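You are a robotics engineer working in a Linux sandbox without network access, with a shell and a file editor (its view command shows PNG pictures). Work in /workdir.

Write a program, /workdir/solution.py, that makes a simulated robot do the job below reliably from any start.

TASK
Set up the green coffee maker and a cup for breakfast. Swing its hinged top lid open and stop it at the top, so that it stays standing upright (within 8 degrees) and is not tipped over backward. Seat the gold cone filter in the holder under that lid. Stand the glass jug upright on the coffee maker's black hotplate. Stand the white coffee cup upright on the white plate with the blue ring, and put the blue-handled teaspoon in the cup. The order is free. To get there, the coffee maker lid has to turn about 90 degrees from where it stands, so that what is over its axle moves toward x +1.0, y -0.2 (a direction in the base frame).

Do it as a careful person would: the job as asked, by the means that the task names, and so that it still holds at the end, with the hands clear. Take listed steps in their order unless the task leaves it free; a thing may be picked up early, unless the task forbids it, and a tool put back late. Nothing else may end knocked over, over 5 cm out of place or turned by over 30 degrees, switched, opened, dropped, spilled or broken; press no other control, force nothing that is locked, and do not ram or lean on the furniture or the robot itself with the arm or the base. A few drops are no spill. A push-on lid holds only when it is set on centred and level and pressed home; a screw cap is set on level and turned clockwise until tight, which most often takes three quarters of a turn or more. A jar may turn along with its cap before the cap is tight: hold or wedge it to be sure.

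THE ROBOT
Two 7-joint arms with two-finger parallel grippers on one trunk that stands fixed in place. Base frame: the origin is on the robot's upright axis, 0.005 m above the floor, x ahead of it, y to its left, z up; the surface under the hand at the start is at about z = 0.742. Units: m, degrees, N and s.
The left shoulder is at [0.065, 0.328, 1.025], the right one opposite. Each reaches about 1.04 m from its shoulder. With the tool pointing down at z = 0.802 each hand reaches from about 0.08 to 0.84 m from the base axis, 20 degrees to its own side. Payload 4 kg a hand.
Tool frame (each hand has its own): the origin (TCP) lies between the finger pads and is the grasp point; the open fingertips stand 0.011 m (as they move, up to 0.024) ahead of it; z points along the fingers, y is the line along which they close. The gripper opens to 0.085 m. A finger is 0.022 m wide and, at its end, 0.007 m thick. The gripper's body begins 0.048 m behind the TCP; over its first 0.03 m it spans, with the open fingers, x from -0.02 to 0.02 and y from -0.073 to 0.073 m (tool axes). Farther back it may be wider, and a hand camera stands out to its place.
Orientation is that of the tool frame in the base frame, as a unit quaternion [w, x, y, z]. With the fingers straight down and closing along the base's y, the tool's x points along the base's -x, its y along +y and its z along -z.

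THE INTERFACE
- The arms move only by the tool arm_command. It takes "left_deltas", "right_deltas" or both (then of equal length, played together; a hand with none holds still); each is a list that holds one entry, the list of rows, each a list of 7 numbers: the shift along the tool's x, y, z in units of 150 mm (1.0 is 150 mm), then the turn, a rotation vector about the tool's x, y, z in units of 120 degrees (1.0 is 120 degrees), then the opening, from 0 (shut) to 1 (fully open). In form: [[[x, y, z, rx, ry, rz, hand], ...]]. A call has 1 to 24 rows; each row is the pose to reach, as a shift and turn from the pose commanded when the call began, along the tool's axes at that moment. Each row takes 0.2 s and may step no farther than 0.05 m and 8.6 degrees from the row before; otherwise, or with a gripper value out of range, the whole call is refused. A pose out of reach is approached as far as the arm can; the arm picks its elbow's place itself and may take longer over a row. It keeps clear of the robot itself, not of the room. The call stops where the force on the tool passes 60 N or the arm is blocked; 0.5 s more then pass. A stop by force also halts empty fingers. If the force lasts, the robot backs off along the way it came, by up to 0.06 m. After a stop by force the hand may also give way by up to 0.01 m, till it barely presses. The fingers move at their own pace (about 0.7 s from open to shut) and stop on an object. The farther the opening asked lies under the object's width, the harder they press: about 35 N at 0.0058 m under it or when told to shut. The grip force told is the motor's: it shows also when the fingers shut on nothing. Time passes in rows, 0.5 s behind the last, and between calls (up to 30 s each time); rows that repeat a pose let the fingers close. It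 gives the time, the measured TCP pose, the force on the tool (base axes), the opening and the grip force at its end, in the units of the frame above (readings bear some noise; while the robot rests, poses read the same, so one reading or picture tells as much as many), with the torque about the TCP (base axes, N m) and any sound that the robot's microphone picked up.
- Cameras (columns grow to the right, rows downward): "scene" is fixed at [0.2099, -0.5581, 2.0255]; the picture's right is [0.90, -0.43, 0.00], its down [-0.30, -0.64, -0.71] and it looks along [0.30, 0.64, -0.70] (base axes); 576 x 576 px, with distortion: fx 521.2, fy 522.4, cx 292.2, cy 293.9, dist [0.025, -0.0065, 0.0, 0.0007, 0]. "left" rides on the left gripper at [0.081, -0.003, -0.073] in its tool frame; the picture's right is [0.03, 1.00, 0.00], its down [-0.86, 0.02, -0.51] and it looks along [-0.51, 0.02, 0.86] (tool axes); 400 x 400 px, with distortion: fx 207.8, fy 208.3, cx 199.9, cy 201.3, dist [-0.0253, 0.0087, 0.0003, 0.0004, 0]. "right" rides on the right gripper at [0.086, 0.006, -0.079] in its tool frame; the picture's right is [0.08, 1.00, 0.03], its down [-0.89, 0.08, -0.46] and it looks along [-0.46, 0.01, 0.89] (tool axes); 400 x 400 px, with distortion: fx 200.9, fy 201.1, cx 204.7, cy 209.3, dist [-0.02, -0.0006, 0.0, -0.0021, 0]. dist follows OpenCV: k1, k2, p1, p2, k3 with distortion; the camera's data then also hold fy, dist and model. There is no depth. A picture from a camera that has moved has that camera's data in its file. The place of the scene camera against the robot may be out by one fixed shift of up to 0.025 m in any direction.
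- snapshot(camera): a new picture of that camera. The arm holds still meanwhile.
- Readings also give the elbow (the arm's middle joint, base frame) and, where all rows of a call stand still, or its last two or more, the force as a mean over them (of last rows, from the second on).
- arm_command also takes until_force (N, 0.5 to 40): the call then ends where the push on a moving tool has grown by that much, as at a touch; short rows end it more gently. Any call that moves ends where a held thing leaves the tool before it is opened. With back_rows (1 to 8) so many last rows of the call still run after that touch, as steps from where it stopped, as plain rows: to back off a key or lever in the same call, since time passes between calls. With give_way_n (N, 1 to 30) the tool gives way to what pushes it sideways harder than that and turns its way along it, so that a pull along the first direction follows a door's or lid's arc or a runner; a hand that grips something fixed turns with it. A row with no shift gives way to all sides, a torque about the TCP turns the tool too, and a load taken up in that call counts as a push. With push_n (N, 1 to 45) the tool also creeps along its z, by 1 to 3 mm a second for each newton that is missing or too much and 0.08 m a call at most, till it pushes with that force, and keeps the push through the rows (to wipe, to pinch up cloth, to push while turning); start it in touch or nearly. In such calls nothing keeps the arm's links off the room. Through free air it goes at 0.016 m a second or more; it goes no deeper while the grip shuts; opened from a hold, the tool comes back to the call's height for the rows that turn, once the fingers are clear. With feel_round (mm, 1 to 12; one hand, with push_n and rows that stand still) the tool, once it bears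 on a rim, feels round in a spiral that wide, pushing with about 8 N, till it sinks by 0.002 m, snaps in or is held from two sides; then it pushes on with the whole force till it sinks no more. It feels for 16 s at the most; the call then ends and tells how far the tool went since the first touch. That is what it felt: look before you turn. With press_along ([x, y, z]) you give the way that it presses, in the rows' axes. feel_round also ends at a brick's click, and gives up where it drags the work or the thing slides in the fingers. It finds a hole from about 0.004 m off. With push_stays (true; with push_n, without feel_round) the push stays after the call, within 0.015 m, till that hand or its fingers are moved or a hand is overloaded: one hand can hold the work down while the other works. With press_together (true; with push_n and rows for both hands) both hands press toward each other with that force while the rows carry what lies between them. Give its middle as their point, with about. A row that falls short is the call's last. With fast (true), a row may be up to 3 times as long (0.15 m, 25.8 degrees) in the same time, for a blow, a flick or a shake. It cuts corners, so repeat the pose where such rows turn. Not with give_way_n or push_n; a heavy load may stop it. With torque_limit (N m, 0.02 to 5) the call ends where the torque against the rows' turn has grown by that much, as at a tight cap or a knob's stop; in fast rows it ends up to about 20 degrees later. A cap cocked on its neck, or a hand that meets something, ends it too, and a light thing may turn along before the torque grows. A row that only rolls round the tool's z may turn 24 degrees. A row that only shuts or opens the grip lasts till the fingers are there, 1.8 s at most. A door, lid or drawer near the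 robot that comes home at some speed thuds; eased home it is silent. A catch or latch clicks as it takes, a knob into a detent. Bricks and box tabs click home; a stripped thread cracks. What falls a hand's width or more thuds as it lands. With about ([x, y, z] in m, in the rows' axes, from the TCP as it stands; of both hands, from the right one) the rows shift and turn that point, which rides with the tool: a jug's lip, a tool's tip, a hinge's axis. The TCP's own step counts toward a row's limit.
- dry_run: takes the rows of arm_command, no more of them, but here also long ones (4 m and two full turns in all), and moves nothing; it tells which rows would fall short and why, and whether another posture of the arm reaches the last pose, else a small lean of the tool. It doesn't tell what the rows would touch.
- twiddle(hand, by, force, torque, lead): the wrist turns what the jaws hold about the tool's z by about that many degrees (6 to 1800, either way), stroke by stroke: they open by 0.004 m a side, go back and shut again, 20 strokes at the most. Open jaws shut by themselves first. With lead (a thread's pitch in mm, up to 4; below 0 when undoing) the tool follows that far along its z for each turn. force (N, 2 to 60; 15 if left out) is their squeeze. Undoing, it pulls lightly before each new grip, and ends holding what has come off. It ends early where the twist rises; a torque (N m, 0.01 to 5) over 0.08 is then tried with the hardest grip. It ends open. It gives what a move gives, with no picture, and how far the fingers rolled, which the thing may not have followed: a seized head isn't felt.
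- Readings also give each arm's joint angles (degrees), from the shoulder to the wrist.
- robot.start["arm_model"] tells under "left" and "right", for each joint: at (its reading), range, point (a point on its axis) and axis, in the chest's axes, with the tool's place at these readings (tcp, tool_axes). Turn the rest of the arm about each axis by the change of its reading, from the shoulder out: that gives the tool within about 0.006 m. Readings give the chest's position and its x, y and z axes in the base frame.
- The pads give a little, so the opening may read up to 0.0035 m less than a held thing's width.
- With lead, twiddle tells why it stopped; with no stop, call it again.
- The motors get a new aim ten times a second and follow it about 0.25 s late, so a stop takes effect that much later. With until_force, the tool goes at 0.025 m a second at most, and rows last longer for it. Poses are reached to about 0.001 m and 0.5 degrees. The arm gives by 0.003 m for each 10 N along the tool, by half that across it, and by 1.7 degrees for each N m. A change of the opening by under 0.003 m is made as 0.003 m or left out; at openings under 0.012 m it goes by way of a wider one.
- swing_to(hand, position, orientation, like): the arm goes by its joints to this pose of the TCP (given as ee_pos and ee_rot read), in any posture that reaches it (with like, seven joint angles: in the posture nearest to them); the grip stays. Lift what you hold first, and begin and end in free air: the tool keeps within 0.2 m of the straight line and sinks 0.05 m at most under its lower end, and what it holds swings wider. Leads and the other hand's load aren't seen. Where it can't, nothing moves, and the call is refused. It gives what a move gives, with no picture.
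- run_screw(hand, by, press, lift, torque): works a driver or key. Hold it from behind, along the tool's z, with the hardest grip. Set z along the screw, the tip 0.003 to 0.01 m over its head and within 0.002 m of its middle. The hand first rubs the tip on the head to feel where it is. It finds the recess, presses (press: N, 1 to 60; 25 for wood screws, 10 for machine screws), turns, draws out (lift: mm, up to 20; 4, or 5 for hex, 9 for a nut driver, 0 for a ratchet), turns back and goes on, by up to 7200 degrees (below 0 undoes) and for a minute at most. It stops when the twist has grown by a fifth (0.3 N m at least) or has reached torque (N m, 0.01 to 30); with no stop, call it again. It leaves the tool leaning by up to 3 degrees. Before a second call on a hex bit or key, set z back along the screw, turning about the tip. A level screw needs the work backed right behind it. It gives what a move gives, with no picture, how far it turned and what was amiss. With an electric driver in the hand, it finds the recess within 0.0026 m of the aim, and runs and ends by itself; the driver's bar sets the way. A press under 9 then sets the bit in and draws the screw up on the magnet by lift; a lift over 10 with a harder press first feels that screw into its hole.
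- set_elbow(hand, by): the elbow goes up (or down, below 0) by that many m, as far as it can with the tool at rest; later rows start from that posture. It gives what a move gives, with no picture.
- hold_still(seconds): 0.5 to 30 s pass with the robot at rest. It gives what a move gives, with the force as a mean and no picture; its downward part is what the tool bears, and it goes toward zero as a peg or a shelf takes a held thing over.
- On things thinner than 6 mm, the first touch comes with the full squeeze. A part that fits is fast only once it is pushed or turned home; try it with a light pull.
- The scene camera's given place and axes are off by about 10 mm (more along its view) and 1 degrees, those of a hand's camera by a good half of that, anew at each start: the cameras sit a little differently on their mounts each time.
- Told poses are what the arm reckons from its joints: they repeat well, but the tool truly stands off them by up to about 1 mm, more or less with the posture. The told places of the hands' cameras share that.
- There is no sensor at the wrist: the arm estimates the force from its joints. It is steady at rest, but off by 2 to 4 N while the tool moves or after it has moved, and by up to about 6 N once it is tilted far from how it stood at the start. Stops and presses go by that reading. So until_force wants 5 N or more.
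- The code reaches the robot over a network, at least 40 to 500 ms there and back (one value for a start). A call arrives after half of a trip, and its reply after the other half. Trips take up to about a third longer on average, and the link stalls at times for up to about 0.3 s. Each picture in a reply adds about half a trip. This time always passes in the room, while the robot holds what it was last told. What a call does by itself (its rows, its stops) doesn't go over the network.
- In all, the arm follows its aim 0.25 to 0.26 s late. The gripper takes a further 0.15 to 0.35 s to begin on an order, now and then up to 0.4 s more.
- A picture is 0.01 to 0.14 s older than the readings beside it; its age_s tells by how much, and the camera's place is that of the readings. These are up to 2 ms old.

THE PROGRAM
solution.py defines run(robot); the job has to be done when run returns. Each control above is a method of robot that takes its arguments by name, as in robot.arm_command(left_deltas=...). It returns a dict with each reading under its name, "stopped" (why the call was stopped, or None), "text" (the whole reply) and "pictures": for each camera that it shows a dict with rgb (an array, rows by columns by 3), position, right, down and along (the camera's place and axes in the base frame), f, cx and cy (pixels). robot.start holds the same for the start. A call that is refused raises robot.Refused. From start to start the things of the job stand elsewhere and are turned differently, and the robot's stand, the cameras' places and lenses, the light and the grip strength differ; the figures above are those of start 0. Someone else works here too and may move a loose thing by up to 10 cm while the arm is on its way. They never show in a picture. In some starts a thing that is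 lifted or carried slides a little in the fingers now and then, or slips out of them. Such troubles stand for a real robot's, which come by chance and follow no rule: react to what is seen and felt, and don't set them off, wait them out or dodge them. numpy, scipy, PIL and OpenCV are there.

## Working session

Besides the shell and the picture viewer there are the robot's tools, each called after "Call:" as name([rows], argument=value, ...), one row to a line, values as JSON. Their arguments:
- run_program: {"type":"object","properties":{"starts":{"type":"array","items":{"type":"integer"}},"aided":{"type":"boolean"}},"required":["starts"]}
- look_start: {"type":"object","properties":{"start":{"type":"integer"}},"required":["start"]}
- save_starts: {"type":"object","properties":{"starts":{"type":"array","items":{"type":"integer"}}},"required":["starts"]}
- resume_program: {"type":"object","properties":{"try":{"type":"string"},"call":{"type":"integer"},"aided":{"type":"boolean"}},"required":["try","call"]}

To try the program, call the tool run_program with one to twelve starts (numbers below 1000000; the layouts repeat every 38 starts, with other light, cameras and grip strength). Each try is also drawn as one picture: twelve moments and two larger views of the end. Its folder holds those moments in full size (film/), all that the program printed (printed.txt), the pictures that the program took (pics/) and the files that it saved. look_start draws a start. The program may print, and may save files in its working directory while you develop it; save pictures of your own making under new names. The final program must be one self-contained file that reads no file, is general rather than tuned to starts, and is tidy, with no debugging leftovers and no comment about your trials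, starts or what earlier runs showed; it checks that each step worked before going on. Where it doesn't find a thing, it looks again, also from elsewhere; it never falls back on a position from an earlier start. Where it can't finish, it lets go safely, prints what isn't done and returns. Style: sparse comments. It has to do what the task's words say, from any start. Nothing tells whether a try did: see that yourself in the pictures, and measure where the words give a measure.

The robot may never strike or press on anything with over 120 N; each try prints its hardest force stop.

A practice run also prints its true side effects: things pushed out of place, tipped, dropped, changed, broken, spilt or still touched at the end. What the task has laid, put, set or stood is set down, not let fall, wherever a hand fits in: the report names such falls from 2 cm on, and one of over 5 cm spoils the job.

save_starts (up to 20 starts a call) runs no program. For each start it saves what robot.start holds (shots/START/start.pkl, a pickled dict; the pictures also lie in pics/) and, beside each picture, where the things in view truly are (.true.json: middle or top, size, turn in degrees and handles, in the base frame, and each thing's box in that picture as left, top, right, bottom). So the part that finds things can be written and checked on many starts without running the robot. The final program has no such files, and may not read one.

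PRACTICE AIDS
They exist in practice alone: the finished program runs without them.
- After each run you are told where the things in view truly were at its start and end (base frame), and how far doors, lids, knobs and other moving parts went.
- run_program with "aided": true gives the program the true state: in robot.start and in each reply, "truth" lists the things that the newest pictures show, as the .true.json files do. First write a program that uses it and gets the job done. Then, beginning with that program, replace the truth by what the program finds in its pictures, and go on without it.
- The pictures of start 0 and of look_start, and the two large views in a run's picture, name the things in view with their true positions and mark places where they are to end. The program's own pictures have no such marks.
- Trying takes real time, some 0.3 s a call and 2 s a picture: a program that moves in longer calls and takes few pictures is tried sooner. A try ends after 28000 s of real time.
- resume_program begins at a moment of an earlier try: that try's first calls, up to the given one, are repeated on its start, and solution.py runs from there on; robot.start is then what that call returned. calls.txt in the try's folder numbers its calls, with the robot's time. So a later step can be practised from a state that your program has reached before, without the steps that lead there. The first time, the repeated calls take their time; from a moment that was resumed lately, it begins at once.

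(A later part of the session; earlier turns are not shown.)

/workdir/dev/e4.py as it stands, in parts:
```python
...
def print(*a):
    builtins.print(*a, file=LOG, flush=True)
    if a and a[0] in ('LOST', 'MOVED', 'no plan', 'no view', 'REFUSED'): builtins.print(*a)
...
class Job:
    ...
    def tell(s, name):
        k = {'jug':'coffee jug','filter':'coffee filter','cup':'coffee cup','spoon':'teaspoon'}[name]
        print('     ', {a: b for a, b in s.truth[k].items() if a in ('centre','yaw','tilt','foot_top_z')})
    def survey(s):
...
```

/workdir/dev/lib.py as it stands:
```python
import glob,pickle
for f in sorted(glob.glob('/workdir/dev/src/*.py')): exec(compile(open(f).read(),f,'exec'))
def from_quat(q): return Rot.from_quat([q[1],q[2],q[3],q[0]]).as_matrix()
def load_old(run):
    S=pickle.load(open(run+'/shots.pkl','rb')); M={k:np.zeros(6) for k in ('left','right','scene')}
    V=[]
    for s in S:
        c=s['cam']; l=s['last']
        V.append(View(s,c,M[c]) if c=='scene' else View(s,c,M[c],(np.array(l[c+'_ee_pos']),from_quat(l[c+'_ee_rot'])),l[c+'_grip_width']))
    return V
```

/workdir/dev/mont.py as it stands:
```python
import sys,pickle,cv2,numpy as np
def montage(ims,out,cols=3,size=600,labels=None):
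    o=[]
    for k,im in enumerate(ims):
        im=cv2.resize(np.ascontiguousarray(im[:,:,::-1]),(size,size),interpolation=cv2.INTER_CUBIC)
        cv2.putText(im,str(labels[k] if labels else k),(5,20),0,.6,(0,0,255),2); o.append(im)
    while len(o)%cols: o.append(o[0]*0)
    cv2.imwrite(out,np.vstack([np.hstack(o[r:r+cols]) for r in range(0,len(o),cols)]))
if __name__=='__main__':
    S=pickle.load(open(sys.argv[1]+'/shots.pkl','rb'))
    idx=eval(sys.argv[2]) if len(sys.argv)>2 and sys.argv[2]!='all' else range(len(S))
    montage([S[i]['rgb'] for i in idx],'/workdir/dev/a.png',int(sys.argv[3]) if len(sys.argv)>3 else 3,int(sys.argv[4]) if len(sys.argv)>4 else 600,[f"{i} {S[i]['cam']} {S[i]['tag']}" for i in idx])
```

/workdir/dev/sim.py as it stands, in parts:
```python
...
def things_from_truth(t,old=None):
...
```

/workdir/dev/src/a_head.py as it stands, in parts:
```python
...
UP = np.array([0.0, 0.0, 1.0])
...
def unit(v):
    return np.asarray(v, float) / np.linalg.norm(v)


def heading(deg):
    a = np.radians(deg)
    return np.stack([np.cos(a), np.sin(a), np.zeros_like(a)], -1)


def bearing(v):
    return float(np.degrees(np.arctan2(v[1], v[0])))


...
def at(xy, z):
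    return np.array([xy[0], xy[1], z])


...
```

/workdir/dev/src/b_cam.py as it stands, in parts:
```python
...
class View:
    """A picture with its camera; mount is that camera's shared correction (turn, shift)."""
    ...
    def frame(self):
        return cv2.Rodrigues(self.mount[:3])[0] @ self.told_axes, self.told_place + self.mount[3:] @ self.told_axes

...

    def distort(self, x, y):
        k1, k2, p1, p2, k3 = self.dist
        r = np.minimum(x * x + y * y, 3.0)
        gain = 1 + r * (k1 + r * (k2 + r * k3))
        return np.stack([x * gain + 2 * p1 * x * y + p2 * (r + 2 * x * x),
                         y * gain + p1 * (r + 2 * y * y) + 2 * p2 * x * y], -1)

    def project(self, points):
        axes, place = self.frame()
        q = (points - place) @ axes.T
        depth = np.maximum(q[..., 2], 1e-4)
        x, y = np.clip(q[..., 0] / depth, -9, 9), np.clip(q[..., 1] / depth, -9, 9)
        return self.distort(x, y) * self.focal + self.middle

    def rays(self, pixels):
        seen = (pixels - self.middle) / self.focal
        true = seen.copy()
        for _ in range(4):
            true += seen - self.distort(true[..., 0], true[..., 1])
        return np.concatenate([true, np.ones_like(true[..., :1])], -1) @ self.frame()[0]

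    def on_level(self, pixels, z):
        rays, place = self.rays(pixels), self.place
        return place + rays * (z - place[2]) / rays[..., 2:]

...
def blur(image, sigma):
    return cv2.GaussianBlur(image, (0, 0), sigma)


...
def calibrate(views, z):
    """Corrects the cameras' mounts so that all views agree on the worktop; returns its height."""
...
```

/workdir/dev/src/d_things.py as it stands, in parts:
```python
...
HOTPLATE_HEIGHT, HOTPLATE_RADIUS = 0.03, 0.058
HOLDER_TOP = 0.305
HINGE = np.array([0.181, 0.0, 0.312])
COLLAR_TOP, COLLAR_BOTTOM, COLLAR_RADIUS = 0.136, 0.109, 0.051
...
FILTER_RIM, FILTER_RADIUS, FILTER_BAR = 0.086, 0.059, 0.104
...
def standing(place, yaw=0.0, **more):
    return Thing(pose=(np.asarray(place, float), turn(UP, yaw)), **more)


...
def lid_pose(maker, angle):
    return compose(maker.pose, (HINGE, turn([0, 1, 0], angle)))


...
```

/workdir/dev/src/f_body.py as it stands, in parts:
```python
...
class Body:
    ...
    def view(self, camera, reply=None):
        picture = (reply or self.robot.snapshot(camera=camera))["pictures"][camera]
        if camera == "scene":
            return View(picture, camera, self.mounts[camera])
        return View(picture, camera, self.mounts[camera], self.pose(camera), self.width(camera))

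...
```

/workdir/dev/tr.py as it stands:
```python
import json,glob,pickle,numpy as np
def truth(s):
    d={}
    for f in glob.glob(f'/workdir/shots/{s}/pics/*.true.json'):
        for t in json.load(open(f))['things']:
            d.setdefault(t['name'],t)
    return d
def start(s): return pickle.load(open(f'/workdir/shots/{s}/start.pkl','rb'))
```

```bash
cd /workdir/runs; for r in 5 14 2; do echo == $r; sed -n 3,30p 011_start$r/log.txt | cut -c1-150 | sed 's/stopped in row/st/; s/foot_top_z/z/' | head -$([ $r = 5 ] && echo 26 || echo 15); done; python - <<'E'
import pickle
for r in (5,14):
    S=pickle.load(open(f'/workdir/runs/011_start{r}/shots.pkl','rb')); last=None
    for i,s in enumerate(S):
        t=s['truth'].get('side plate',{}).get('centre')
        if t!=last: print(r,i,s['cam'],s['tag'],t); last=t
E
```

```text
== 5
no plan jug
jug left 0.8 0.017 [135. -37.  92.  81.  37.  96. 129.]
  57.8 hover left p[0.4834 0.2944 1.0959] F[-0.2, -0.5, -0.5] w0.0505 g0.0 [ 0. -1. -2. -0.  2.  1. -1.] []
  60.4 reach left p[0.4831 0.2943 1.03  ] F[-0.2, 0.3, 0.9] w0.0505 g0.1 None []
  62.5 shut left p[0.4832 0.2944 1.0299] F[-0.2, 1.0, 0.8] w0.022 g41.2 None []
  63.6 lift left p[0.4835 0.295  1.0428] F[0.1, -0.1, -3.9] w0.022 g40.5 None []
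      {'centre': [0.434, 0.285, 0.975], 'yaw': 12.0, 'tilt': 0, 'z': [0.904, 1.045]}
  67.7 over left p[0.3779 0.3462 1.0425] F[1.2, 0.3, -3.1] w0.022 g40.9 None []
      {'centre': [0.4, 0.3, 0.974], 'yaw': 115.0, 'tilt': 0, 'z': [0.904, 1.044]}
  70.6 down left p[0.3784 0.3477 1.0303] F[0.2, -0.7, -2.5] w0.022 g41.0 st 5 (left hand): the force on the tool changed by as much as was
      {'centre': [0.401, 0.302, 0.962], 'yaw': 115.0, 'tilt': 0, 'z': [0.892, 1.032]}
  73.1 open left p[0.3783 0.3477 1.0303] F[0.0, -0.9, 0.2] w0.0505 g0.0 None []
  74.8 back left p[0.3793 0.3477 1.0953] F[-0.2, -0.8, -1.5] w0.0505 g0.0 None []
      {'centre': [0.401, 0.302, 0.962], 'yaw': 115.0, 'tilt': 0, 'z': [0.892, 1.031]}
jug left 0.5 0.017 [ 73. -89.  65. 117.  24.  67.  53.]
  84.2 hover left p[0.3498 0.4106 1.0457] F[1.1, 0.8, 0.1] w0.0499 g0.0 [-3.  5.  6.  0. -6. -3.  8.] []
  86.8 reach left p[0.3759 0.3565 1.0204] F[1.3, 2.1, -1.7] w0.0499 g0.0 None []
  89.1 shut left p[0.3757 0.3563 1.0203] F[0.8, 1.6, -2.0] w0.022 g40.7 None []
  91.0 lift left p[0.3766 0.3557 1.0622] F[2.6, -0.3, -6.2] w0.022 g40.8 None []
      {'centre': [0.402, 0.302, 1.003], 'yaw': 115.0, 'tilt': 1, 'z': [0.933, 1.074]}
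  93.4 over left p[0.4603 0.2998 1.0624] F[0.2, 0.8, -5.6] w0.022 g41.0 None []
      {'centre': [0.502, 0.261, 1.0], 'yaw': 136.0, 'tilt': 4, 'z': [0.924, 1.076]}
  101.4 near left p[0.5909 0.2386 1.0622] F[0.0, 0.7, -5.6] w0.022 g41.0 None []
  103.2 down left p[0.5919 0.2394 1.0578] F[0.5, 0.8, -4.5] w0.022 g40.6 st 5 (left hand): the force on the tool changed by as much as was
      {'centre': [0.634, 0.2, 0.996], 'yaw': 135.0, 'tilt': 3, 'z': [0.921, 1.071]}
  105.6 open left p[0.5919 0.2393 1.0579] F[1.6, 0.8, -1.4] w0.0505 g0.1 None []
== 14
no plan jug
jug left 0.8 0.017 [ 17.  24.   7.  67.  -3.  90. 159.]
  48.8 hover left p[0.5307 0.2195 1.1003] F[1.1, -1.1, 1.9] w0.0505 g0.1 [-2.  0. -2. -0.  1.  0. -1.] []
  50.9 reach left p[0.5307 0.22   1.0349] F[0.8, 0.0, -0.4] w0.0505 g0.0 None []
  52.9 shut left p[0.5311 0.217  1.0398] F[-0.2, -3.1, 6.7] w0.0068 g38.7 None []
  53.7 lift left p[0.531  0.2216 1.044 ] F[2.4, -2.9, 2.1] w0.0061 g37.3 None []
      {'centre': [0.549, 0.197, 0.972], 'yaw': 45.0, 'tilt': 9, 'z': [0.888, 1.056]}
  57.7 over left p[0.4244 0.2756 1.0484] F[-0.2, 0.0, -2.5] w0.0061 g37.1 None []
      {'centre': [0.443, 0.3, 0.977], 'yaw': 149.0, 'tilt': 9, 'z': [0.894, 1.06]}
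  59.7 down left p[0.4247 0.2747 1.0394] F[-0.5, -0.2, -1.8] w0.0061 g37.5 st 5 (left hand): the force on the tool changed by as much as w
      {'centre': [0.445, 0.299, 0.968], 'yaw': 150.0, 'tilt': 9, 'z': [0.885, 1.052]}
  61.8 open left p[0.4253 0.2757 1.0389] F[0.5, -0.3, 0.5] w0.0509 g0.2 None []
  63.3 back left p[0.4249 0.2751 1.1047] F[1.4, 0.0, 1.1] w0.0505 g0.1 None []
      {'centre': [0.445, 0.287, 0.967], 'yaw': 151.0, 'tilt': 0, 'z': [0.897, 1.036]}
no plan jug
== 2
no plan jug
jug left 0.9 0.017 [133. -42.  76.  86.  42. 103. 136.]
  53.9 hover left p[0.4471 0.2867 1.1032] F[-0.3, -0.9, -0.5] w0.0504 g0.0 [ 1. -1. -1. -0.  1.  1. -1.] []
  56.2 reach left p[0.4468 0.2863 1.0388] F[-0.1, 0.0, -0.2] w0.0504 g0.1 None []
  58.2 shut left p[0.447  0.2866 1.0386] F[-0.5, -1.5, -0.4] w0.0216 g33.7 None []
  59.2 lift left p[0.4475 0.287  1.0506] F[-0.8, 0.0, -3.7] w0.0216 g33.8 None []
      {'centre': [0.397, 0.293, 0.982], 'yaw': -7.0, 'tilt': 0, 'z': [0.912, 1.052]}
  63.7 over left p[0.3438 0.3654 1.0539] F[1.9, 0.8, 9.0] w0.0176 g33.5 None []
      {'centre': [0.36, 0.33, 0.97], 'yaw': 115.0, 'tilt': 0, 'z': [0.9, 1.04]}
  65.2 down left p[0.344  0.365  1.0598] F[-0.3, 0.4, 15.1] w0.0 g23.7 st 3 (left hand): the force on the tool changed by as much as was a
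      {'centre': [0.36, 0.33, 0.97], 'yaw': 115.0, 'tilt': 0, 'z': [0.9, 1.039]}
      {'centre': [0.36, 0.33, 0.97], 'yaw': 115.0, 'tilt': 0, 'z': [0.9, 1.039]}
  72.8 rest left p[0.3    0.3597 1.2498] F[2.2, 1.5, 0.1] w0.0496 g0.1 None []
  72.8 rest right p[ 0.3302 -0.36    1.2495] F[1.1, 1.9, -0.9] w0.0853 g0.0 None []
      {'centre': [0.36, 0.33, 0.97], 'yaw': 115.0, 'tilt': 0, 'z': [0.9, 1.039]}
5 0 left start [0.45, 0.092, 0.902]
5 38 right over cup [0.36, 0.11, 0.902]
5 40 right down cup [0.349, 0.112, 0.902]
5 41 right left cup [0.319, 0.162, 0.002]
14 0 left start [0.457, 0.032, 0.908]
14 12 left lift jug [0.457, 0.029, 0.908]
```

```bash
cd /workdir/dev; cat >> lib.py <<'E'
import os,builtins,io,contextlib
def load(run):
    run='/workdir/runs/'+run
    S=pickle.load(open(run+'/shots.pkl','rb')); M={k:np.zeros(6) for k in ('left','right','scene')}
    V=[]
    for s in S:
        v=View.__new__(View); vars(v).update(s); v.rgb=v.rgb.astype(np.float32); v.mount=M[v.name]; V.append(v)
    f=run+'/cal.pkl'
    if not os.path.exists(f):
        n=[v.tag in('start','survey') for v in V].index(False)
        with contextlib.redirect_stdout(io.StringIO()): z=calibrate(V[:n],.9)
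        pickle.dump((M,z),open(f,'wb'))
    m,z=pickle.load(open(f,'rb'))
    for k in M: M[k][:]=m[k]
    return V,z
RUNS=[os.path.basename(os.path.dirname(f)) for f in sorted(glob.glob('/workdir/runs/0[01][71]_start*/shots.pkl'))]
E
cat > t2.py <<'E'
from lib import *
import time
for r in RUNS:
    T=time.time(); V,z=load(r); t=V[8].truth
    print(r,round(z,4),round((z-t['coffee maker hotplate']['top'][2]+.03)*1000,1),round(time.time()-T,1),t['side plate']['size'],t['coffee cup']['size'],t['teaspoon']['size'])
E
python t2.py; python - <<'E'
import sys; sys.path.insert(0,'/workdir/dev')
from mont import *
S=pickle.load(open('/workdir/runs/011_start7/shots.pkl','rb'))
tags=['hover filter','lift filter','left filter','hover cup','lift cup','over cup','left cup','hover spoon','lift spoon','over spoon','left spoon','hover lid']
montage([[s for s in S if s['tag']==t][0]['rgb'] for t in tags],'/workdir/dev/a.png',4,480,tags)
E
```

```text
007_start1 0.9106 1.6 4.5 [0.194, 0.194, 0.023] [0.103, 0.07, 0.059] [0.146, 0.03, 0.009]
007_start21 0.892 1.0 5.4 [0.183, 0.183, 0.022] [0.097, 0.066, 0.056] [0.138, 0.028, 0.008]
007_start30 0.9016 0.6 4.3 [0.19, 0.19, 0.023] [0.101, 0.068, 0.058] [0.143, 0.029, 0.008]
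007_start4 0.9062 1.2 4.5 [0.176, 0.176, 0.021] [0.094, 0.063, 0.054] [0.133, 0.027, 0.008]
007_start6 0.8926 0.6 5.3 [0.194, 0.194, 0.023] [0.103, 0.07, 0.06] [0.146, 0.03, 0.009]
007_start9 0.9051 -1.9 11.3 [0.175, 0.175, 0.021] [0.093, 0.063, 0.054] [0.132, 0.027, 0.008]
011_start11 0.902 1.0 6.9 [0.178, 0.178, 0.021] [0.095, 0.064, 0.055] [0.134, 0.027, 0.008]
011_start14 0.8971 0.1 5.8 [0.192, 0.192, 0.023] [0.102, 0.069, 0.059] [0.145, 0.03, 0.009]
011_start18 0.895 1.0 4.9 [0.186, 0.186, 0.022] [0.099, 0.067, 0.057] [0.14, 0.029, 0.008]
011_start2 0.9007 0.7 8.1 [0.172, 0.172, 0.02] [0.092, 0.062, 0.053] [0.13, 0.027, 0.008]
011_start25 0.8975 0.5 5.7 [0.192, 0.192, 0.023] [0.102, 0.069, 0.059] [0.145, 0.03, 0.009]
011_start28 0.9011 1.1 8.0 [0.18, 0.18, 0.021] [0.096, 0.065, 0.055] [0.135, 0.028, 0.008]
011_start32 0.9013 1.3 6.5 [0.186, 0.186, 0.022] [0.099, 0.067, 0.057] [0.14, 0.029, 0.008]
011_start5 0.892 0.0 6.4 [0.168, 0.168, 0.02] [0.089, 0.06, 0.052] [0.126, 0.026, 0.007]
011_start7 0.9089 -0.1 5.5 [0.193, 0.193, 0.023] [0.103, 0.07, 0.059] [0.146, 0.03, 0.009]
011_start8 0.906 2.0 8.3 [0.186, 0.186, 0.022] [0.099, 0.067, 0.057] [0.14, 0.029, 0.008]
```

View /workdir/dev/a.png

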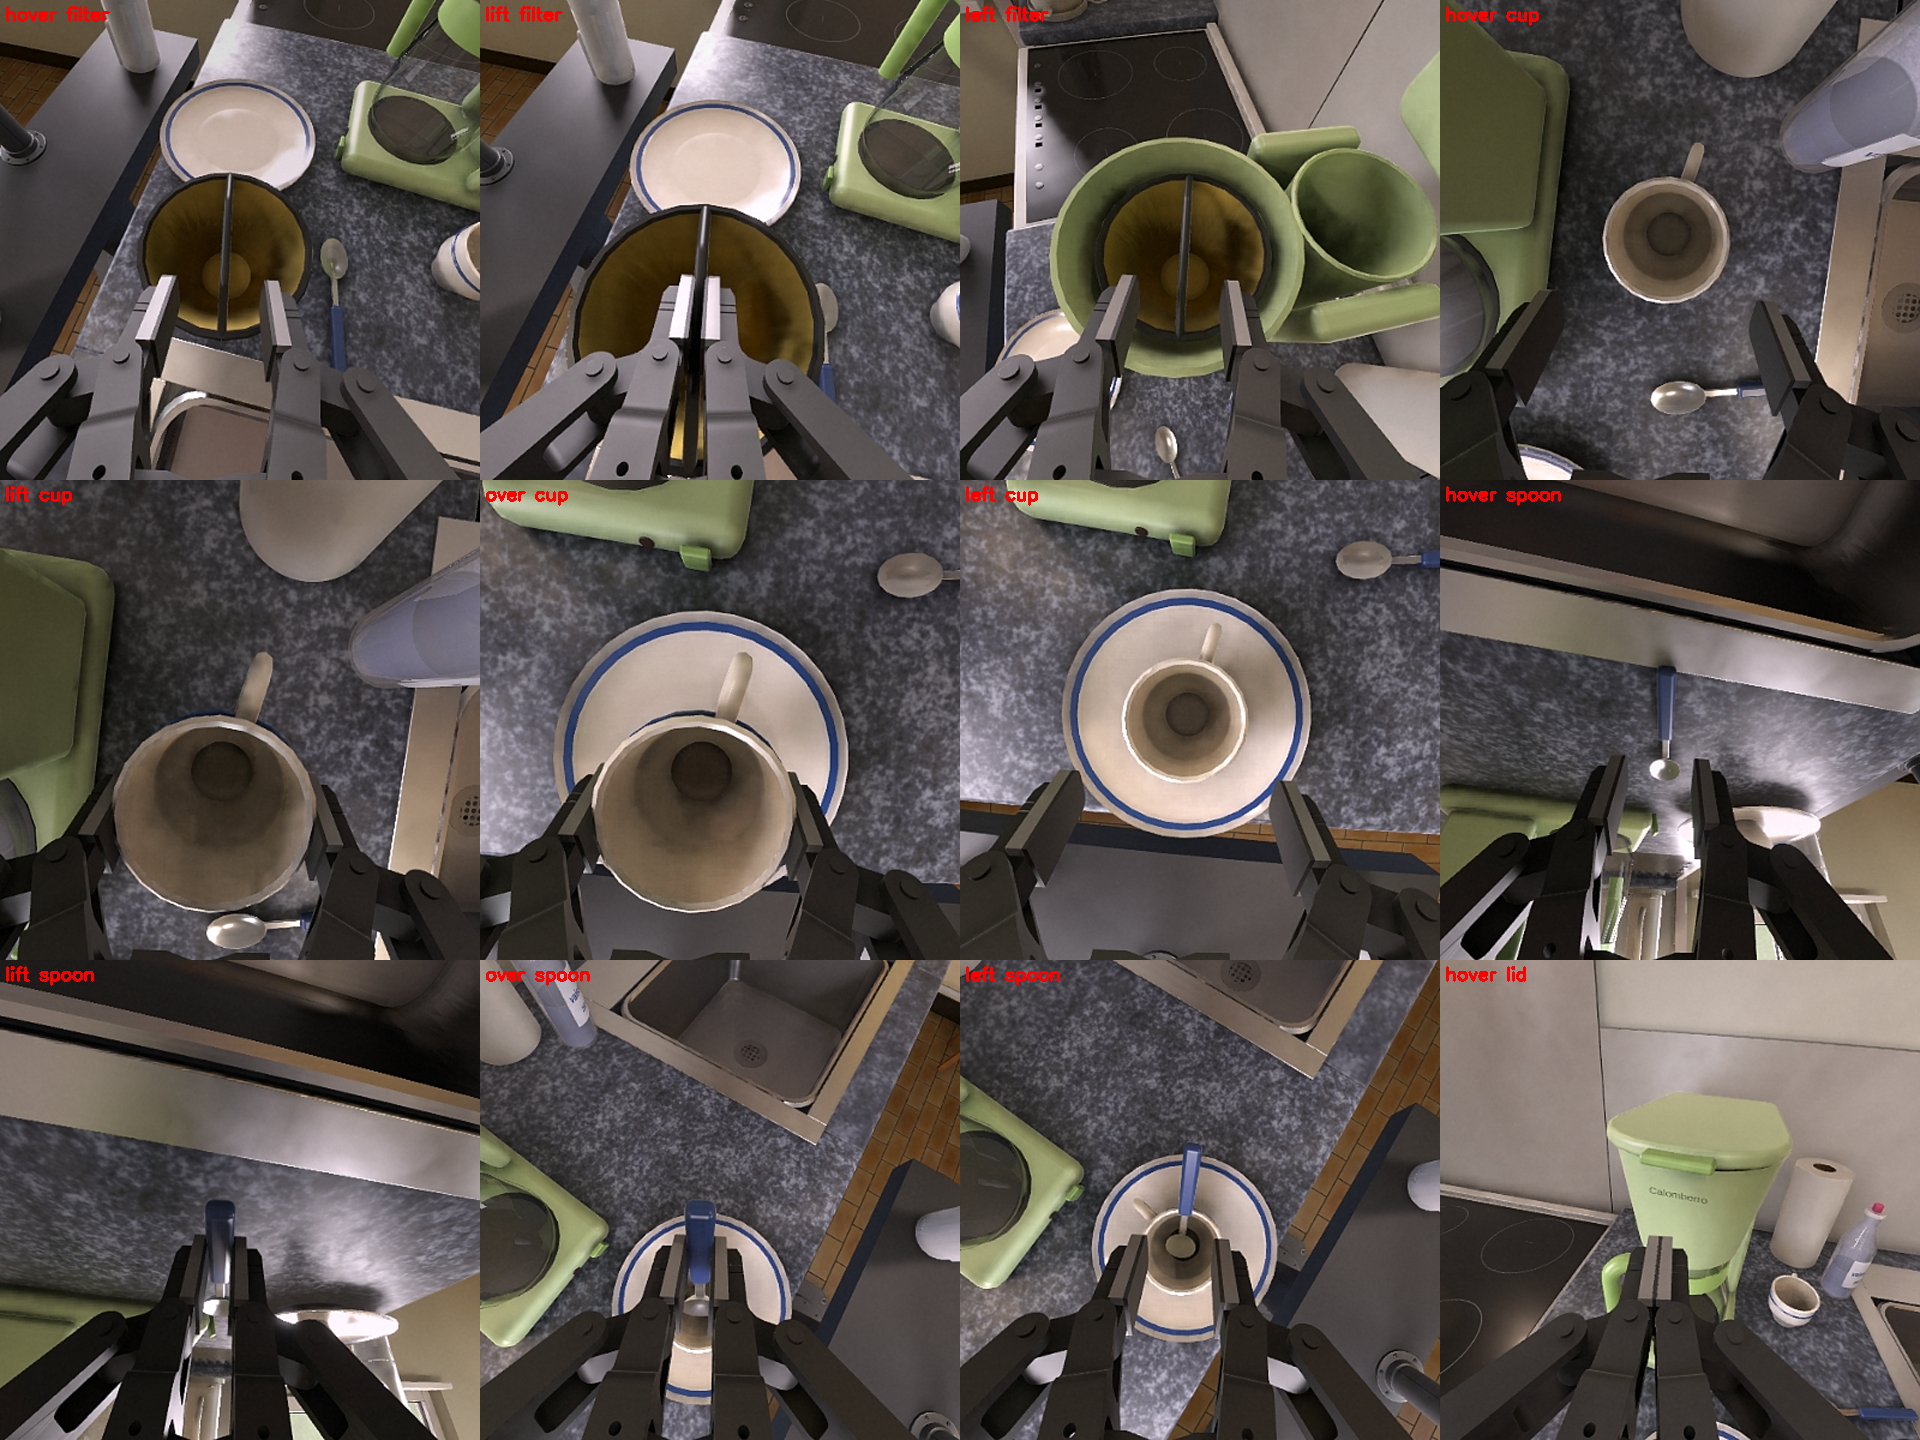

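```bash
cd /workdir/dev; cat > src/e1_looks.py <<'E'


# ---------------------------------------------------------------- looks of the things
# A look is a list of convex pieces: (corners, paint, paint from behind, layer). Pieces of layer 0
# hide what is behind them; those of other layers lie flat and are painted first, in their order.

AIR, GREEN, GOLD, WHITE, BLUE, DARK, PINK, SHADE, STEEL = range(9)
BALL = np.array([unit(v) for v in itertools.product((-1, -0.4, 0.4, 1), repeat=3) if max(map(abs, v)) == 1])


def circle(radius, z, count=32):
    return heading(np.arange(count) * 360 / count) * radius + UP * z


def piece(corners, paint, layer=0):
    return np.vstack(corners), paint, paint, layer


def lathe(profile, outside, inside):
    rings = [circle(r, z, 24) for r, z in profile]
    return [(np.array([low[k - 1], low[k], high[k], high[k - 1]]), outside, inside, 0)
            for low, high in zip(rings, rings[1:]) for k in range(24)]


def tube(points, radius, paint):
    return [piece([a + BALL * radius, b + BALL * radius], paint) for a, b in zip(points, points[1:])]


def block(low, high, rounding):
    spans = [np.linspace(a + rounding, b - rounding, int((b - a) / 0.04) + 2) for a, b in zip(low, high)]
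    corners = itertools.product(*[(span[0], span[-1]) for span in spans])
    return [list(itertools.product(*spans))] + [corner + BALL * rounding for corner in corners]


def side_view(points):
    return np.insert(np.array(points, float), 1, 0, axis=1)


LOOKS = {
    "maker": [piece(block((-0.076, -0.078, 0.002), (0.184, 0.078, 0.028), 0.011), GREEN, 1),
              piece([circle(HOTPLATE_RADIUS, HOTPLATE_HEIGHT)], DARK, 2),
              piece(block((0.07, -0.076, 0.02), (0.18, 0.076, HOLDER_TOP), 0.008), GREEN),
              *lathe([(0.06, 0.19), (0.08, HOLDER_TOP)], GREEN, GREEN)],
    "lid": [piece([circle(0.083, z) - HINGE for z in (0.306, 0.32)] + block((-0.18, -0.082, -0.006), (0, 0.082, 0.009), 0.005), GREEN),
            piece(block((-0.278, -0.026, -0.004), (-0.26, 0.026, 0.004), 0.002), GREEN)],
    "jug": [*lathe([(0.0505, COLLAR_BOTTOM), (0.0505, COLLAR_TOP), (0.048, COLLAR_TOP)], GREEN, GREEN),
            *tube(side_view([(0.058, 0.127), (0.075, 0.129), (0.09, 0.123), (0.099, 0.106), (0.1, 0.08), (0.097, 0.05)]), 0.0105, GREEN)],
    "filter": [*lathe([(0.001, 0), (0.026, 0), (0.057, 0.082)], GOLD, GOLD), *tube(circle(0.058, 0.084, 16)[np.arange(-1, 16)], 0.004, DARK),
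               *tube(side_view([(-0.057, 0.085), (-0.03, FILTER_BAR), (0, FILTER_BAR), (0.03, FILTER_BAR), (0.057, 0.085)]), 0.003, DARK)],
    "cup": [*lathe([(0.001, 0), (0.02, 0), (0.029, 0.015), (0.033, 0.03), (0.033, 0.04)], WHITE, SHADE),
            *lathe([(0.033, 0.04), (0.033, 0.044)], BLUE, SHADE), *lathe([(0.033, 0.044), (0.033, 0.056), (0.03, 0.056)], WHITE, SHADE),
            *tube(side_view([(0.036, 0.046), (0.051, 0.048), (0.06, 0.036), (0.053, 0.022), (0.033, 0.017)]), 0.0042, WHITE)],
    "plate": [piece([circle(0.0915, 0.022), circle(0.0915, 0.019), circle(0.05, 0)], WHITE, 1),
              piece([circle(0.086, 0.021)], BLUE, 2), piece([circle(0.081, 0.0195)], WHITE, 3)],
    "spoon": [piece(block((-0.069, -0.0055, 0.0005), (0.005, 0.0055, 0.008), 0.002), BLUE),
              piece([circle(1, 0.006) * [0.021, 0.014, 1] + [0.048, 0, 0], circle(0.007, 0) + [0.048, 0, 0]], STEEL)],
}
E
cat > t3.py <<'E'
from lib import *
from mont import montage
from sim import things_from_truth
def tposes(v):
    th=things_from_truth(v.truth); sc=v.truth['side plate']['size'][0]/.183 if 'side plate' in v.truth else 1
    o={n:(t.pose,sc if n in('cup','plate','spoon') else 1) for n,t in th.items() if n in LOOKS and getattr(t,'tilt',0)<3}
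    if 'maker' in th: o['lid']=(lid_pose(th['maker'],th['maker'].lid),1)
    return o
def crop(v,name,size=480):
    pose,sc=tposes(v)[name]; P=[(pose[0]+(p[0]*sc)@pose[1].T,*p[1:]) for p in LOOKS[name]]
    al=v.project(np.vstack([p[0] for p in P])); lo,hi=np.maximum(al.min(0),0),np.minimum(al.max(0),400); c=(lo+hi)/2; w=(hi-lo).max()*1.15+6; k=size/w
    im=cv2.warpAffine(v.rgb,np.array([[k,0,size/2-k*c[0]],[0,k,size/2-k*c[1]]]),(size,size),flags=cv2.INTER_CUBIC)
    L=np.zeros((size,size),np.uint8)
    for p in sorted(P,key=lambda p:(p[3]==0,p[3],-np.linalg.norm(p[0].mean(0)-v.place))):
        uv=(v.project(p[0])-c)*k+size/2; front=cv2.contourArea(uv[:4].astype(np.float32),True)<0
        cv2.fillConvexPoly(L,cv2.convexHull(np.round(uv).astype(np.int32)),p[1] if front else p[2])
    e=(L!=np.roll(L,1,0))|(L!=np.roll(L,1,1)); im=np.clip(im*1.3,0,255); im[e&((np.indices(L.shape).sum(0)//3)%2==0)]=(255,0,0)
    return im.astype(np.uint8)
if __name__=='__main__':
    V,z=load('011_start7'); f=lambda t,k=0:[v for v in V if v.tag==t][k]
    montage([crop(v,n) for v,n in [(V[10],'cup'),(f('hover lid'),'cup'),(V[6],'cup'),(f('hover cup'),'cup'),(V[8],'spoon'),(f('hover spoon'),'spoon'),(V[6],'plate'),(f('hover filter'),'plate'),(V[1],'filter'),(V[6],'filter'),(V[4],'jug'),(V[0],'jug'),(f('hover jug',1),'jug'),(V[7],'maker'),(V[8],'maker'),(f('hover lid'),'lid')]],'a.png',4,450)
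E
python t3.py
```

```text
(no output)
```

View /workdir/dev/a.png

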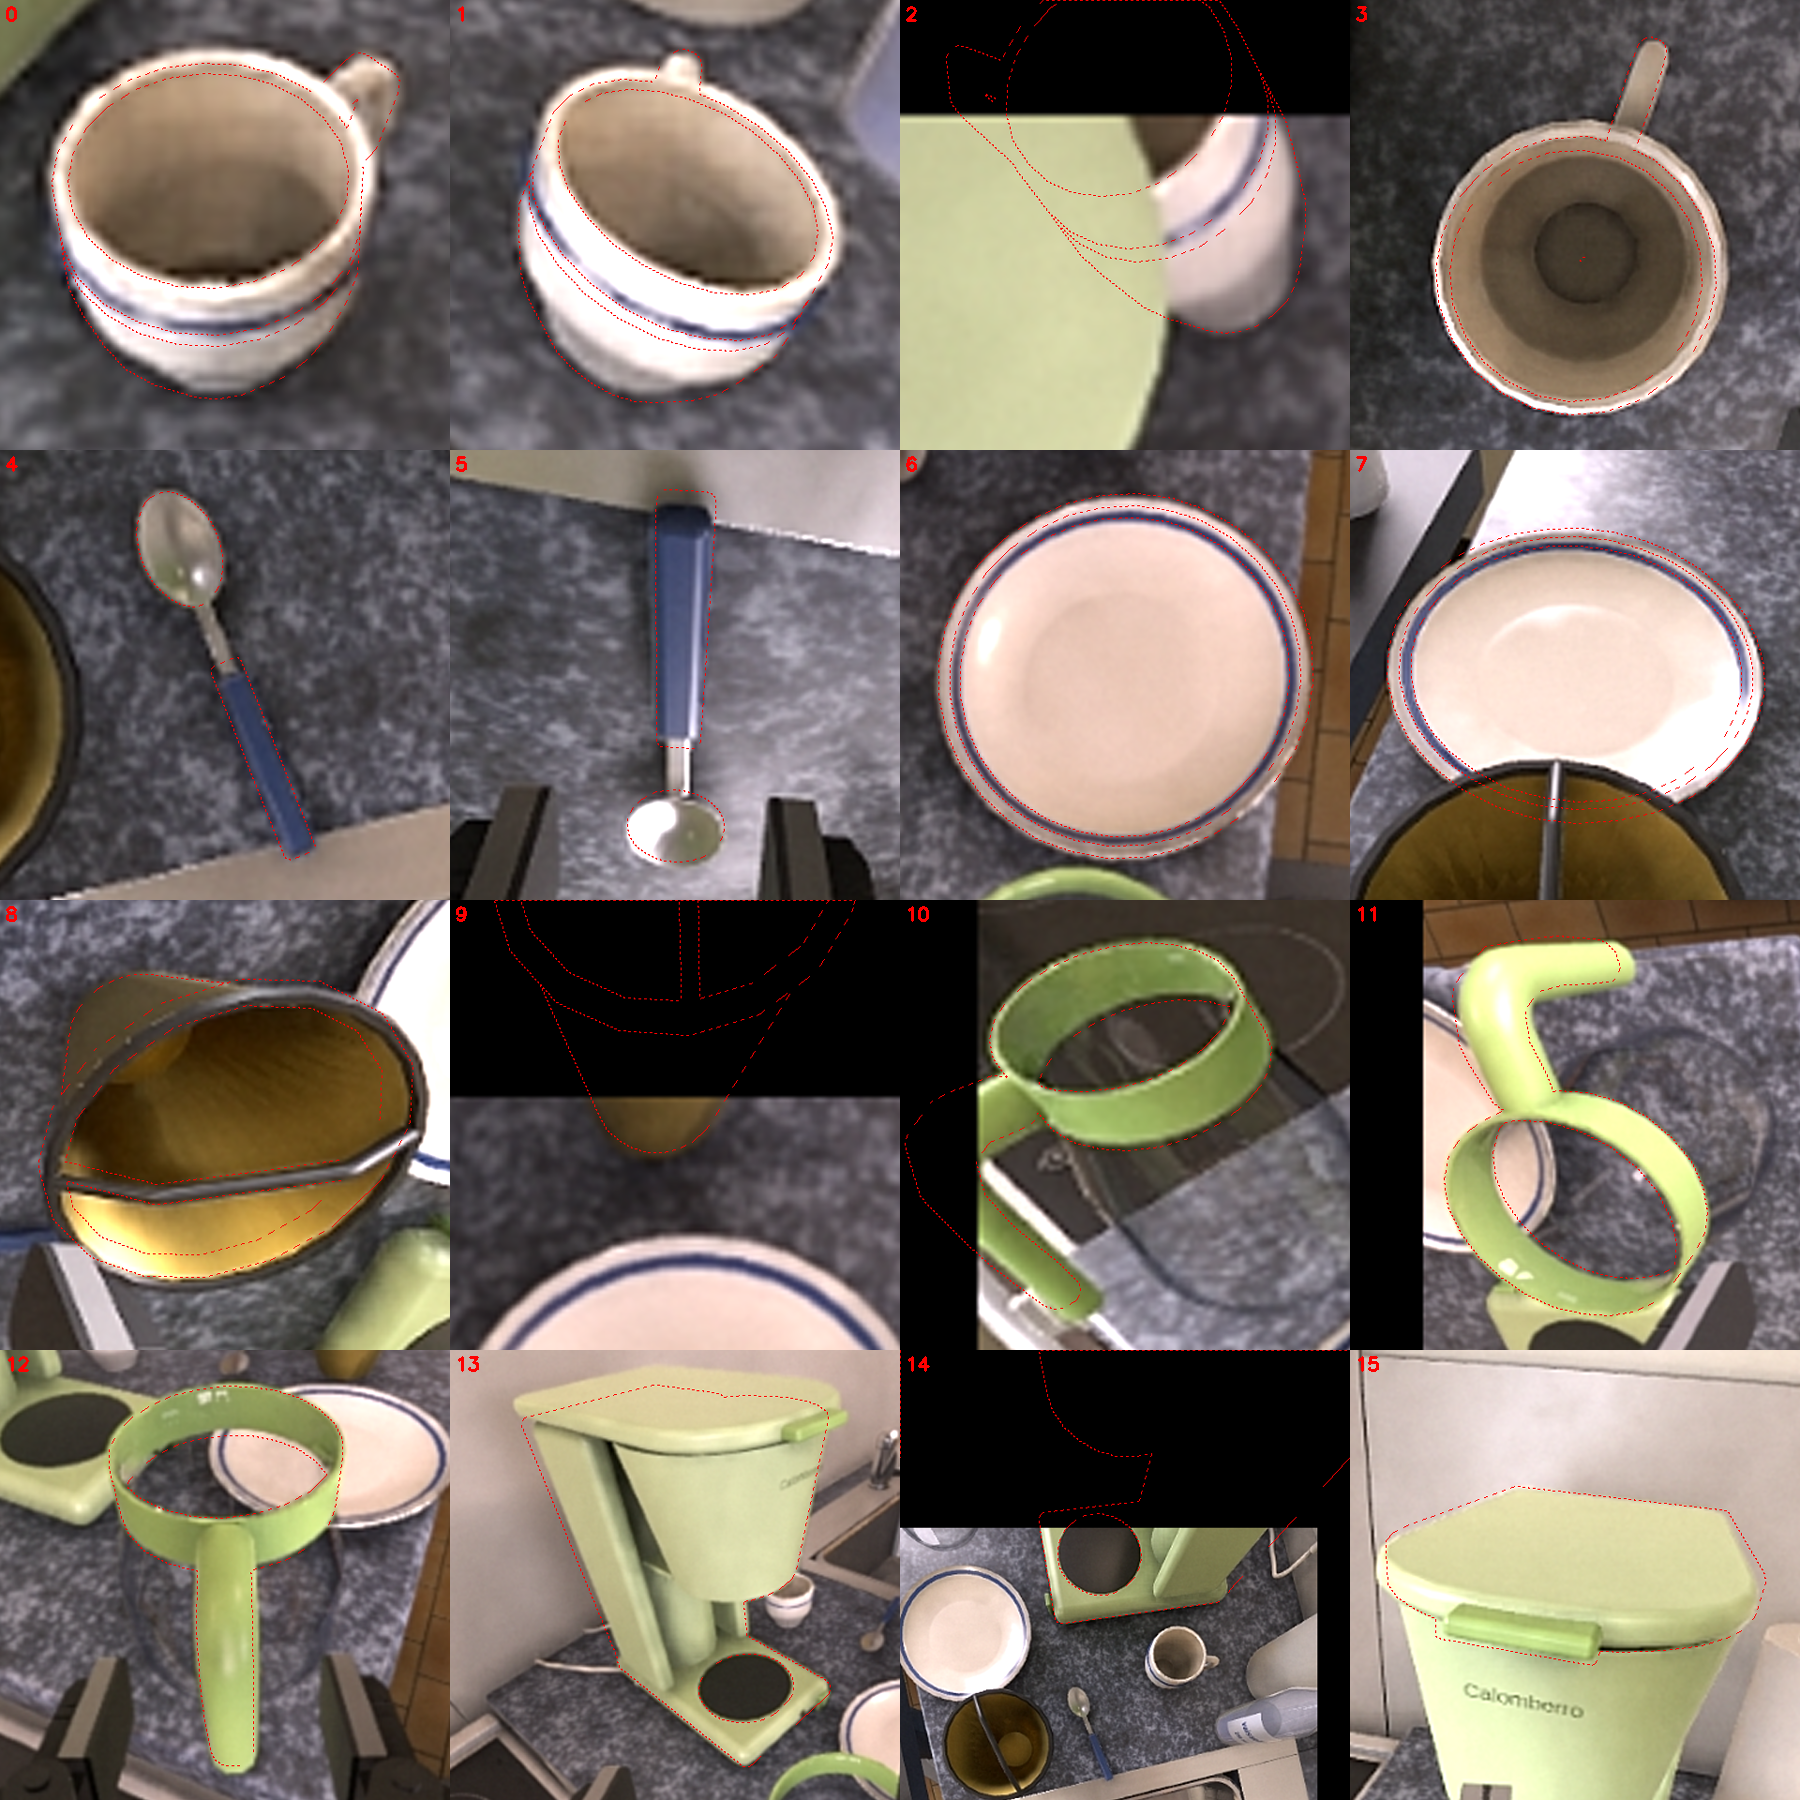

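```bash
cd /workdir/dev; python - <<'E'
s=open('src/e1_looks.py').read()
a=s.index('LOOKS = {')
s=s[:a]+'''def look(*pieces):
    corners, outside, inside, layers = zip(*pieces)
    counts = [len(c) for c in corners]
    return Thing(corners=np.vstack(corners), ends=np.cumsum(counts), owner=np.repeat(np.arange(len(pieces)), counts),
                 middles=np.array([c.mean(0) for c in corners]), outside=outside, inside=inside, layers=np.array(layers))


LOOKS = {
    "maker": look(piece(block((-0.076, -0.078, 0.002), (0.184, 0.078, 0.028), 0.011), GREEN, 1),
                  piece([circle(HOTPLATE_RADIUS, HOTPLATE_HEIGHT)], DARK, 2),
                  piece(block((0.07, -0.076, 0.02), (0.178, 0.076, HOLDER_TOP), 0.01), GREEN),
                  *lathe([(0.06, 0.19), (0.08, HOLDER_TOP)], GREEN, GREEN)),
    "lid": look(piece([circle(0.082, z) - HINGE for z in (0.307, 0.318)] + block((-0.18, -0.082, -0.006), (0, 0.082, 0.009), 0.006), GREEN),
                piece(block((-0.278, -0.026, -0.004), (-0.26, 0.026, 0.004), 0.002), GREEN)),
    "jug": look(*lathe([(0.05, COLLAR_BOTTOM), (0.0505, COLLAR_TOP), (0.048, COLLAR_TOP)], GREEN, GREEN),
                *tube(side_view([(0.058, 0.127), (0.075, 0.129), (0.09, 0.123), (0.099, 0.106), (0.1, 0.085), (0.099, 0.065), (0.097, 0.046)]),
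                      0.0102, GREEN)),
    "filter": look(*lathe([(0.001, 0), (0.026, 0), (0.057, 0.083)], GOLD, GOLD),
                   *lathe([(0.058, 0.081), (0.0612, 0.084), (0.059, 0.087), (0.0555, 0.085)], DARK, DARK),
                   *tube(side_view([(-0.057, 0.085), (-0.03, FILTER_BAR), (0, FILTER_BAR), (0.03, FILTER_BAR), (0.057, 0.085)]), 0.0027, DARK)),
    "cup": look(*lathe([(0.001, 0), (0.019, 0), (0.028, 0.016), (0.0325, 0.03), (0.0335, 0.0435)], WHITE, SHADE),
                *lathe([(0.0335, 0.0435), (0.0335, 0.0465)], BLUE, SHADE),
                *lathe([(0.0335, 0.0465), (0.034, 0.0565), (0.0305, 0.057)], WHITE, SHADE),
                *tube(side_view([(0.037, 0.046), (0.051, 0.048), (0.06, 0.036), (0.053, 0.022), (0.033, 0.017)]), 0.0042, WHITE)),
    "plate": look(piece([circle(0.091, 0.0205), circle(0.0912, 0.019), circle(0.05, 0)], WHITE, 1),
                  piece([circle(0.0845, 0.0205)], BLUE, 2), piece([circle(0.0795, 0.0195)], WHITE, 3)),
    "spoon": look(piece(block((-0.069, -0.0055, 0.0005), (0, 0.0055, 0.007), 0.002), BLUE),
                  piece([circle(1, 0.006) * [0.0205, 0.0137, 1] + [0.048, 0, 0], circle(0.007, 0) + [0.048, 0, 0]], STEEL)),
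    "roll": look(piece([circle(0.052, 0), circle(0.052, 0.215)], WHITE)),
    "bottle": look(piece([circle(0.033, 0), circle(0.033, 0.11), circle(0.01, 0.192)], BLUE)),
}


def sketch(view, name, thing, origin, zoom, shape):
    """The number (from 1) of the piece seen at each pixel, and the pieces' paints and distances."""
    model, (p, R) = LOOKS[name], thing.pose
    pixels = (view.project(p + thing.size * model.corners @ R.T) - origin) * zoom
    distances = view.depth(p + thing.size * model.middles @ R.T)
    outlines = np.split(np.round(pixels * 8).astype(np.int32), model.ends[:-1])
    numbers, paints = np.zeros(shape, np.uint8), np.zeros(len(outlines) + 1, np.uint8)
    for k in np.lexsort((-distances, model.layers, model.layers == 0)):
        if distances[k] > 0.03:
            cv2.fillConvexPoly(numbers, cv2.convexHull(outlines[k]), int(k + 1), shift=3)
            paints[k + 1] = model.outside[k] if cv2.contourArea(outlines[k][:4], True) < 0 else model.inside[k]
    return numbers, paints, np.append(9.0, np.where(model.layers, 9.0, distances))
'''
open('src/e1_looks.py','w').write(s)
s=open('src/b_cam.py').read()
s=s.replace('''    def distort(self''','''    def depth(self, points):
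        axes, place = self.frame()
        return (points - place) @ axes[2]

    def distort(self''')
open('src/b_cam.py','w').write(s)
E
cat >> lib.py <<'E'
def true_things(v):
    t=v.truth; o={}; sc=t['side plate']['size'][0]/.183 if 'side plate' in t else 1
    h=t.get('coffee maker hotplate'); l=t.get('coffee maker lid')
    if h and l:
        o['maker']=standing(np.array(h['top'])-UP*.03,bearing(np.array(l['pivot'])-h['top']),lid=l['now'],size=1)
        o['lid']=Thing(pose=lid_pose(o['maker'],l['now']),size=1)
    for n,k in (('jug','coffee jug'),('filter','coffee filter'),('cup','coffee cup'),('plate','side plate'),('spoon','teaspoon')):
        x=t.get(k)
        if not x or x['tilt']>3: continue
        p=at(x['centre'],x['centre'][2]-x['size'][2]/2); s=x['size']
        if n in('jug','cup'): p=p-heading(x['yaw'])*(s[0]-s[1])/2*(.9 if n=='cup' else 1)
        o[n]=standing(p,x['yaw'],size=sc if n in('cup','plate','spoon') else 1)
    return o
E
cat > t4.py <<'E'
from lib import *
import matplotlib; matplotlib.use('Agg'); import matplotlib.pyplot as plt
D={}
for r in RUNS:
    V,z=load(r); ref={}
    for v in V[3:]:
        if not(v.tag=='survey' or v.tag.startswith('hover')): continue
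        th=true_things(v); sh=v.rgb.shape[:2]; best=np.full(sh,99.); lab=np.zeros(sh,int); names=list(th)
        m=th['maker']; cv=np.zeros(sh,np.uint8)
        uv=np.stack(np.meshgrid(np.arange(sh[1]),np.arange(sh[0])),-1).astype(float); loc=(v.on_level(uv,z)-m.pose[0])@m.pose[1]
        lab[(loc[...,0]>-.25)&(loc[...,0]<.1)&(loc[...,1]>-.27)&(loc[...,1]<.18)&(v.rays(uv)[...,2]<0)]=1000
        for n,t in th.items():
            nu,pa,di=sketch(v,n,t,0,1,sh); w=(nu>0)&(di[nu]<=best); lab[w]=(list(LOOKS).index(n)*10+pa[nu].astype(int))[w]; best[w]=di[nu][w]
        lab[v.clear==0]=0
        L=np.log(blur(v.rgb,.7)+8)
        for k in np.unique(lab):
            if not k: continue
            e=3 if k%10 in(BLUE,DARK) else 5
            w=cv2.erode((lab==k).astype(np.uint8),np.ones((e,e)))>0
            if w.sum()>3: x=L[w]; D.setdefault((r,v.name),{}).setdefault(k,[]).append(x[np.random.choice(len(x),min(len(x),150))])
A={}; refs=[]
F=lambda x:np.stack([x.mean(-1),x[...,0]-x[...,2],x[...,1]-(x[...,0]+x[...,2])/2],-1)
for key,d in D.items():
    ref=np.median(np.vstack(d[1000]),0); refs.append(F(ref))
    for k,x in d.items(): A.setdefault(k,[]).append(F(np.vstack(x)-ref))
print('ref',np.percentile(refs,[0,50,100],axis=0).round(2).T.tolist())
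fig,ax=plt.subplots(1,2,figsize=(18,9))
for k,x in sorted(A.items()):
    med=np.array([np.median(y,0) for y in x]); x=np.vstack(x); nm='top' if k==1000 else list(LOOKS)[k//10]+' '+'AIR GREEN GOLD WHITE BLUE DARK PINK SHADE STEEL'.split()[k%10]
    print('%-14s'%nm,'px',np.percentile(x,[5,50,95],axis=0).round(2).T.tolist(),'medians',np.percentile(med,[3,97],axis=0).round(2).T.tolist())
E
python t4.py 2>&1 | tail -20
```

```text
Traceback (most recent call last):
  File "/workdir/dev/t4.py", line 2, in <module>
    import matplotlib; matplotlib.use('Agg'); import matplotlib.pyplot as plt
    ^^^^^^^^^^^^^^^^^
ModuleNotFoundError: No module named 'matplotlib'
```

```bash
cd /workdir/dev; sed -i '/matplotlib/d; /plt\./d' t4.py; python t4.py 2>&1 | tail -20
```

```text
ref [[3.98, 4.32, 4.67], [-0.31, -0.16, 0.01], [-0.1, -0.04, 0.04]]
maker GREEN    px [[-0.19, 0.49, 0.88], [0.19, 0.36, 0.53], [0.15, 0.22, 0.27]] medians [[0.19, 0.75], [0.24, 0.54], [0.18, 0.26]]
maker DARK     px [[-0.68, -0.35, 0.11], [0.13, 0.26, 0.38], [0.01, 0.07, 0.19]] medians [[-0.64, -0.02], [0.18, 0.36], [0.02, 0.12]]
lid GREEN      px [[0.41, 0.77, 0.97], [0.27, 0.38, 0.51], [0.13, 0.18, 0.27]] medians [[0.63, 0.93], [0.29, 0.49], [0.14, 0.23]]
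jug GREEN      px [[-0.11, 0.34, 0.8], [0.29, 0.46, 0.63], [0.24, 0.35, 0.43]] medians [[0.02, 0.64], [0.35, 0.64], [0.3, 0.43]]
filter GOLD    px [[-1.24, -0.49, 0.23], [0.64, 1.09, 1.65], [0.14, 0.26, 0.45]] medians [[-0.89, 0.01], [0.8, 1.5], [0.2, 0.42]]
filter DARK    px [[-0.81, -0.36, 0.37], [0.13, 0.45, 1.0], [0.01, 0.08, 0.26]] medians [[-0.67, 0.04], [0.24, 0.74], [0.03, 0.18]]
cup WHITE      px [[0.18, 0.67, 1.02], [0.07, 0.17, 0.32], [0.01, 0.04, 0.07]] medians [[0.3, 0.94], [0.08, 0.32], [0.02, 0.07]]
cup BLUE       px [[0.05, 0.46, 1.02], [-0.53, -0.26, 0.04], [-0.06, -0.03, 0.04]] medians [[0.39, 0.56], [-0.27, -0.06], [-0.04, -0.02]]
cup SHADE      px [[-0.53, 0.15, 0.63], [0.26, 0.42, 0.56], [0.04, 0.07, 0.12]] medians [[-0.18, 0.53], [0.27, 0.55], [0.04, 0.11]]
plate WHITE    px [[0.67, 0.98, 1.16], [0.14, 0.22, 0.31], [0.01, 0.04, 0.06]] medians [[0.88, 1.12], [0.17, 0.28], [0.02, 0.05]]
plate BLUE     px [[-0.29, 0.39, 1.01], [-0.47, -0.08, 0.19], [-0.1, -0.04, 0.03]] medians [[-0.43, 0.67], [-0.29, 0.1], [-0.07, 0.01]]
spoon BLUE     px [[-0.52, -0.22, 0.05], [-0.52, -0.36, -0.12], [-0.08, -0.05, -0.0]] medians [[-0.34, -0.09], [-0.44, -0.2], [-0.07, -0.01]]
spoon STEEL    px [[-0.08, 0.29, 0.66], [0.13, 0.24, 0.38], [0.01, 0.04, 0.1]] medians [[-0.01, 0.45], [0.17, 0.37], [0.02, 0.07]]
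top            px [[-0.48, 0.0, 0.4], [-0.06, 0.0, 0.13], [-0.02, 0.0, 0.04]] medians [[-0.01, 0.0], [-0.02, 0.02], [-0.01, 0.01]]
```

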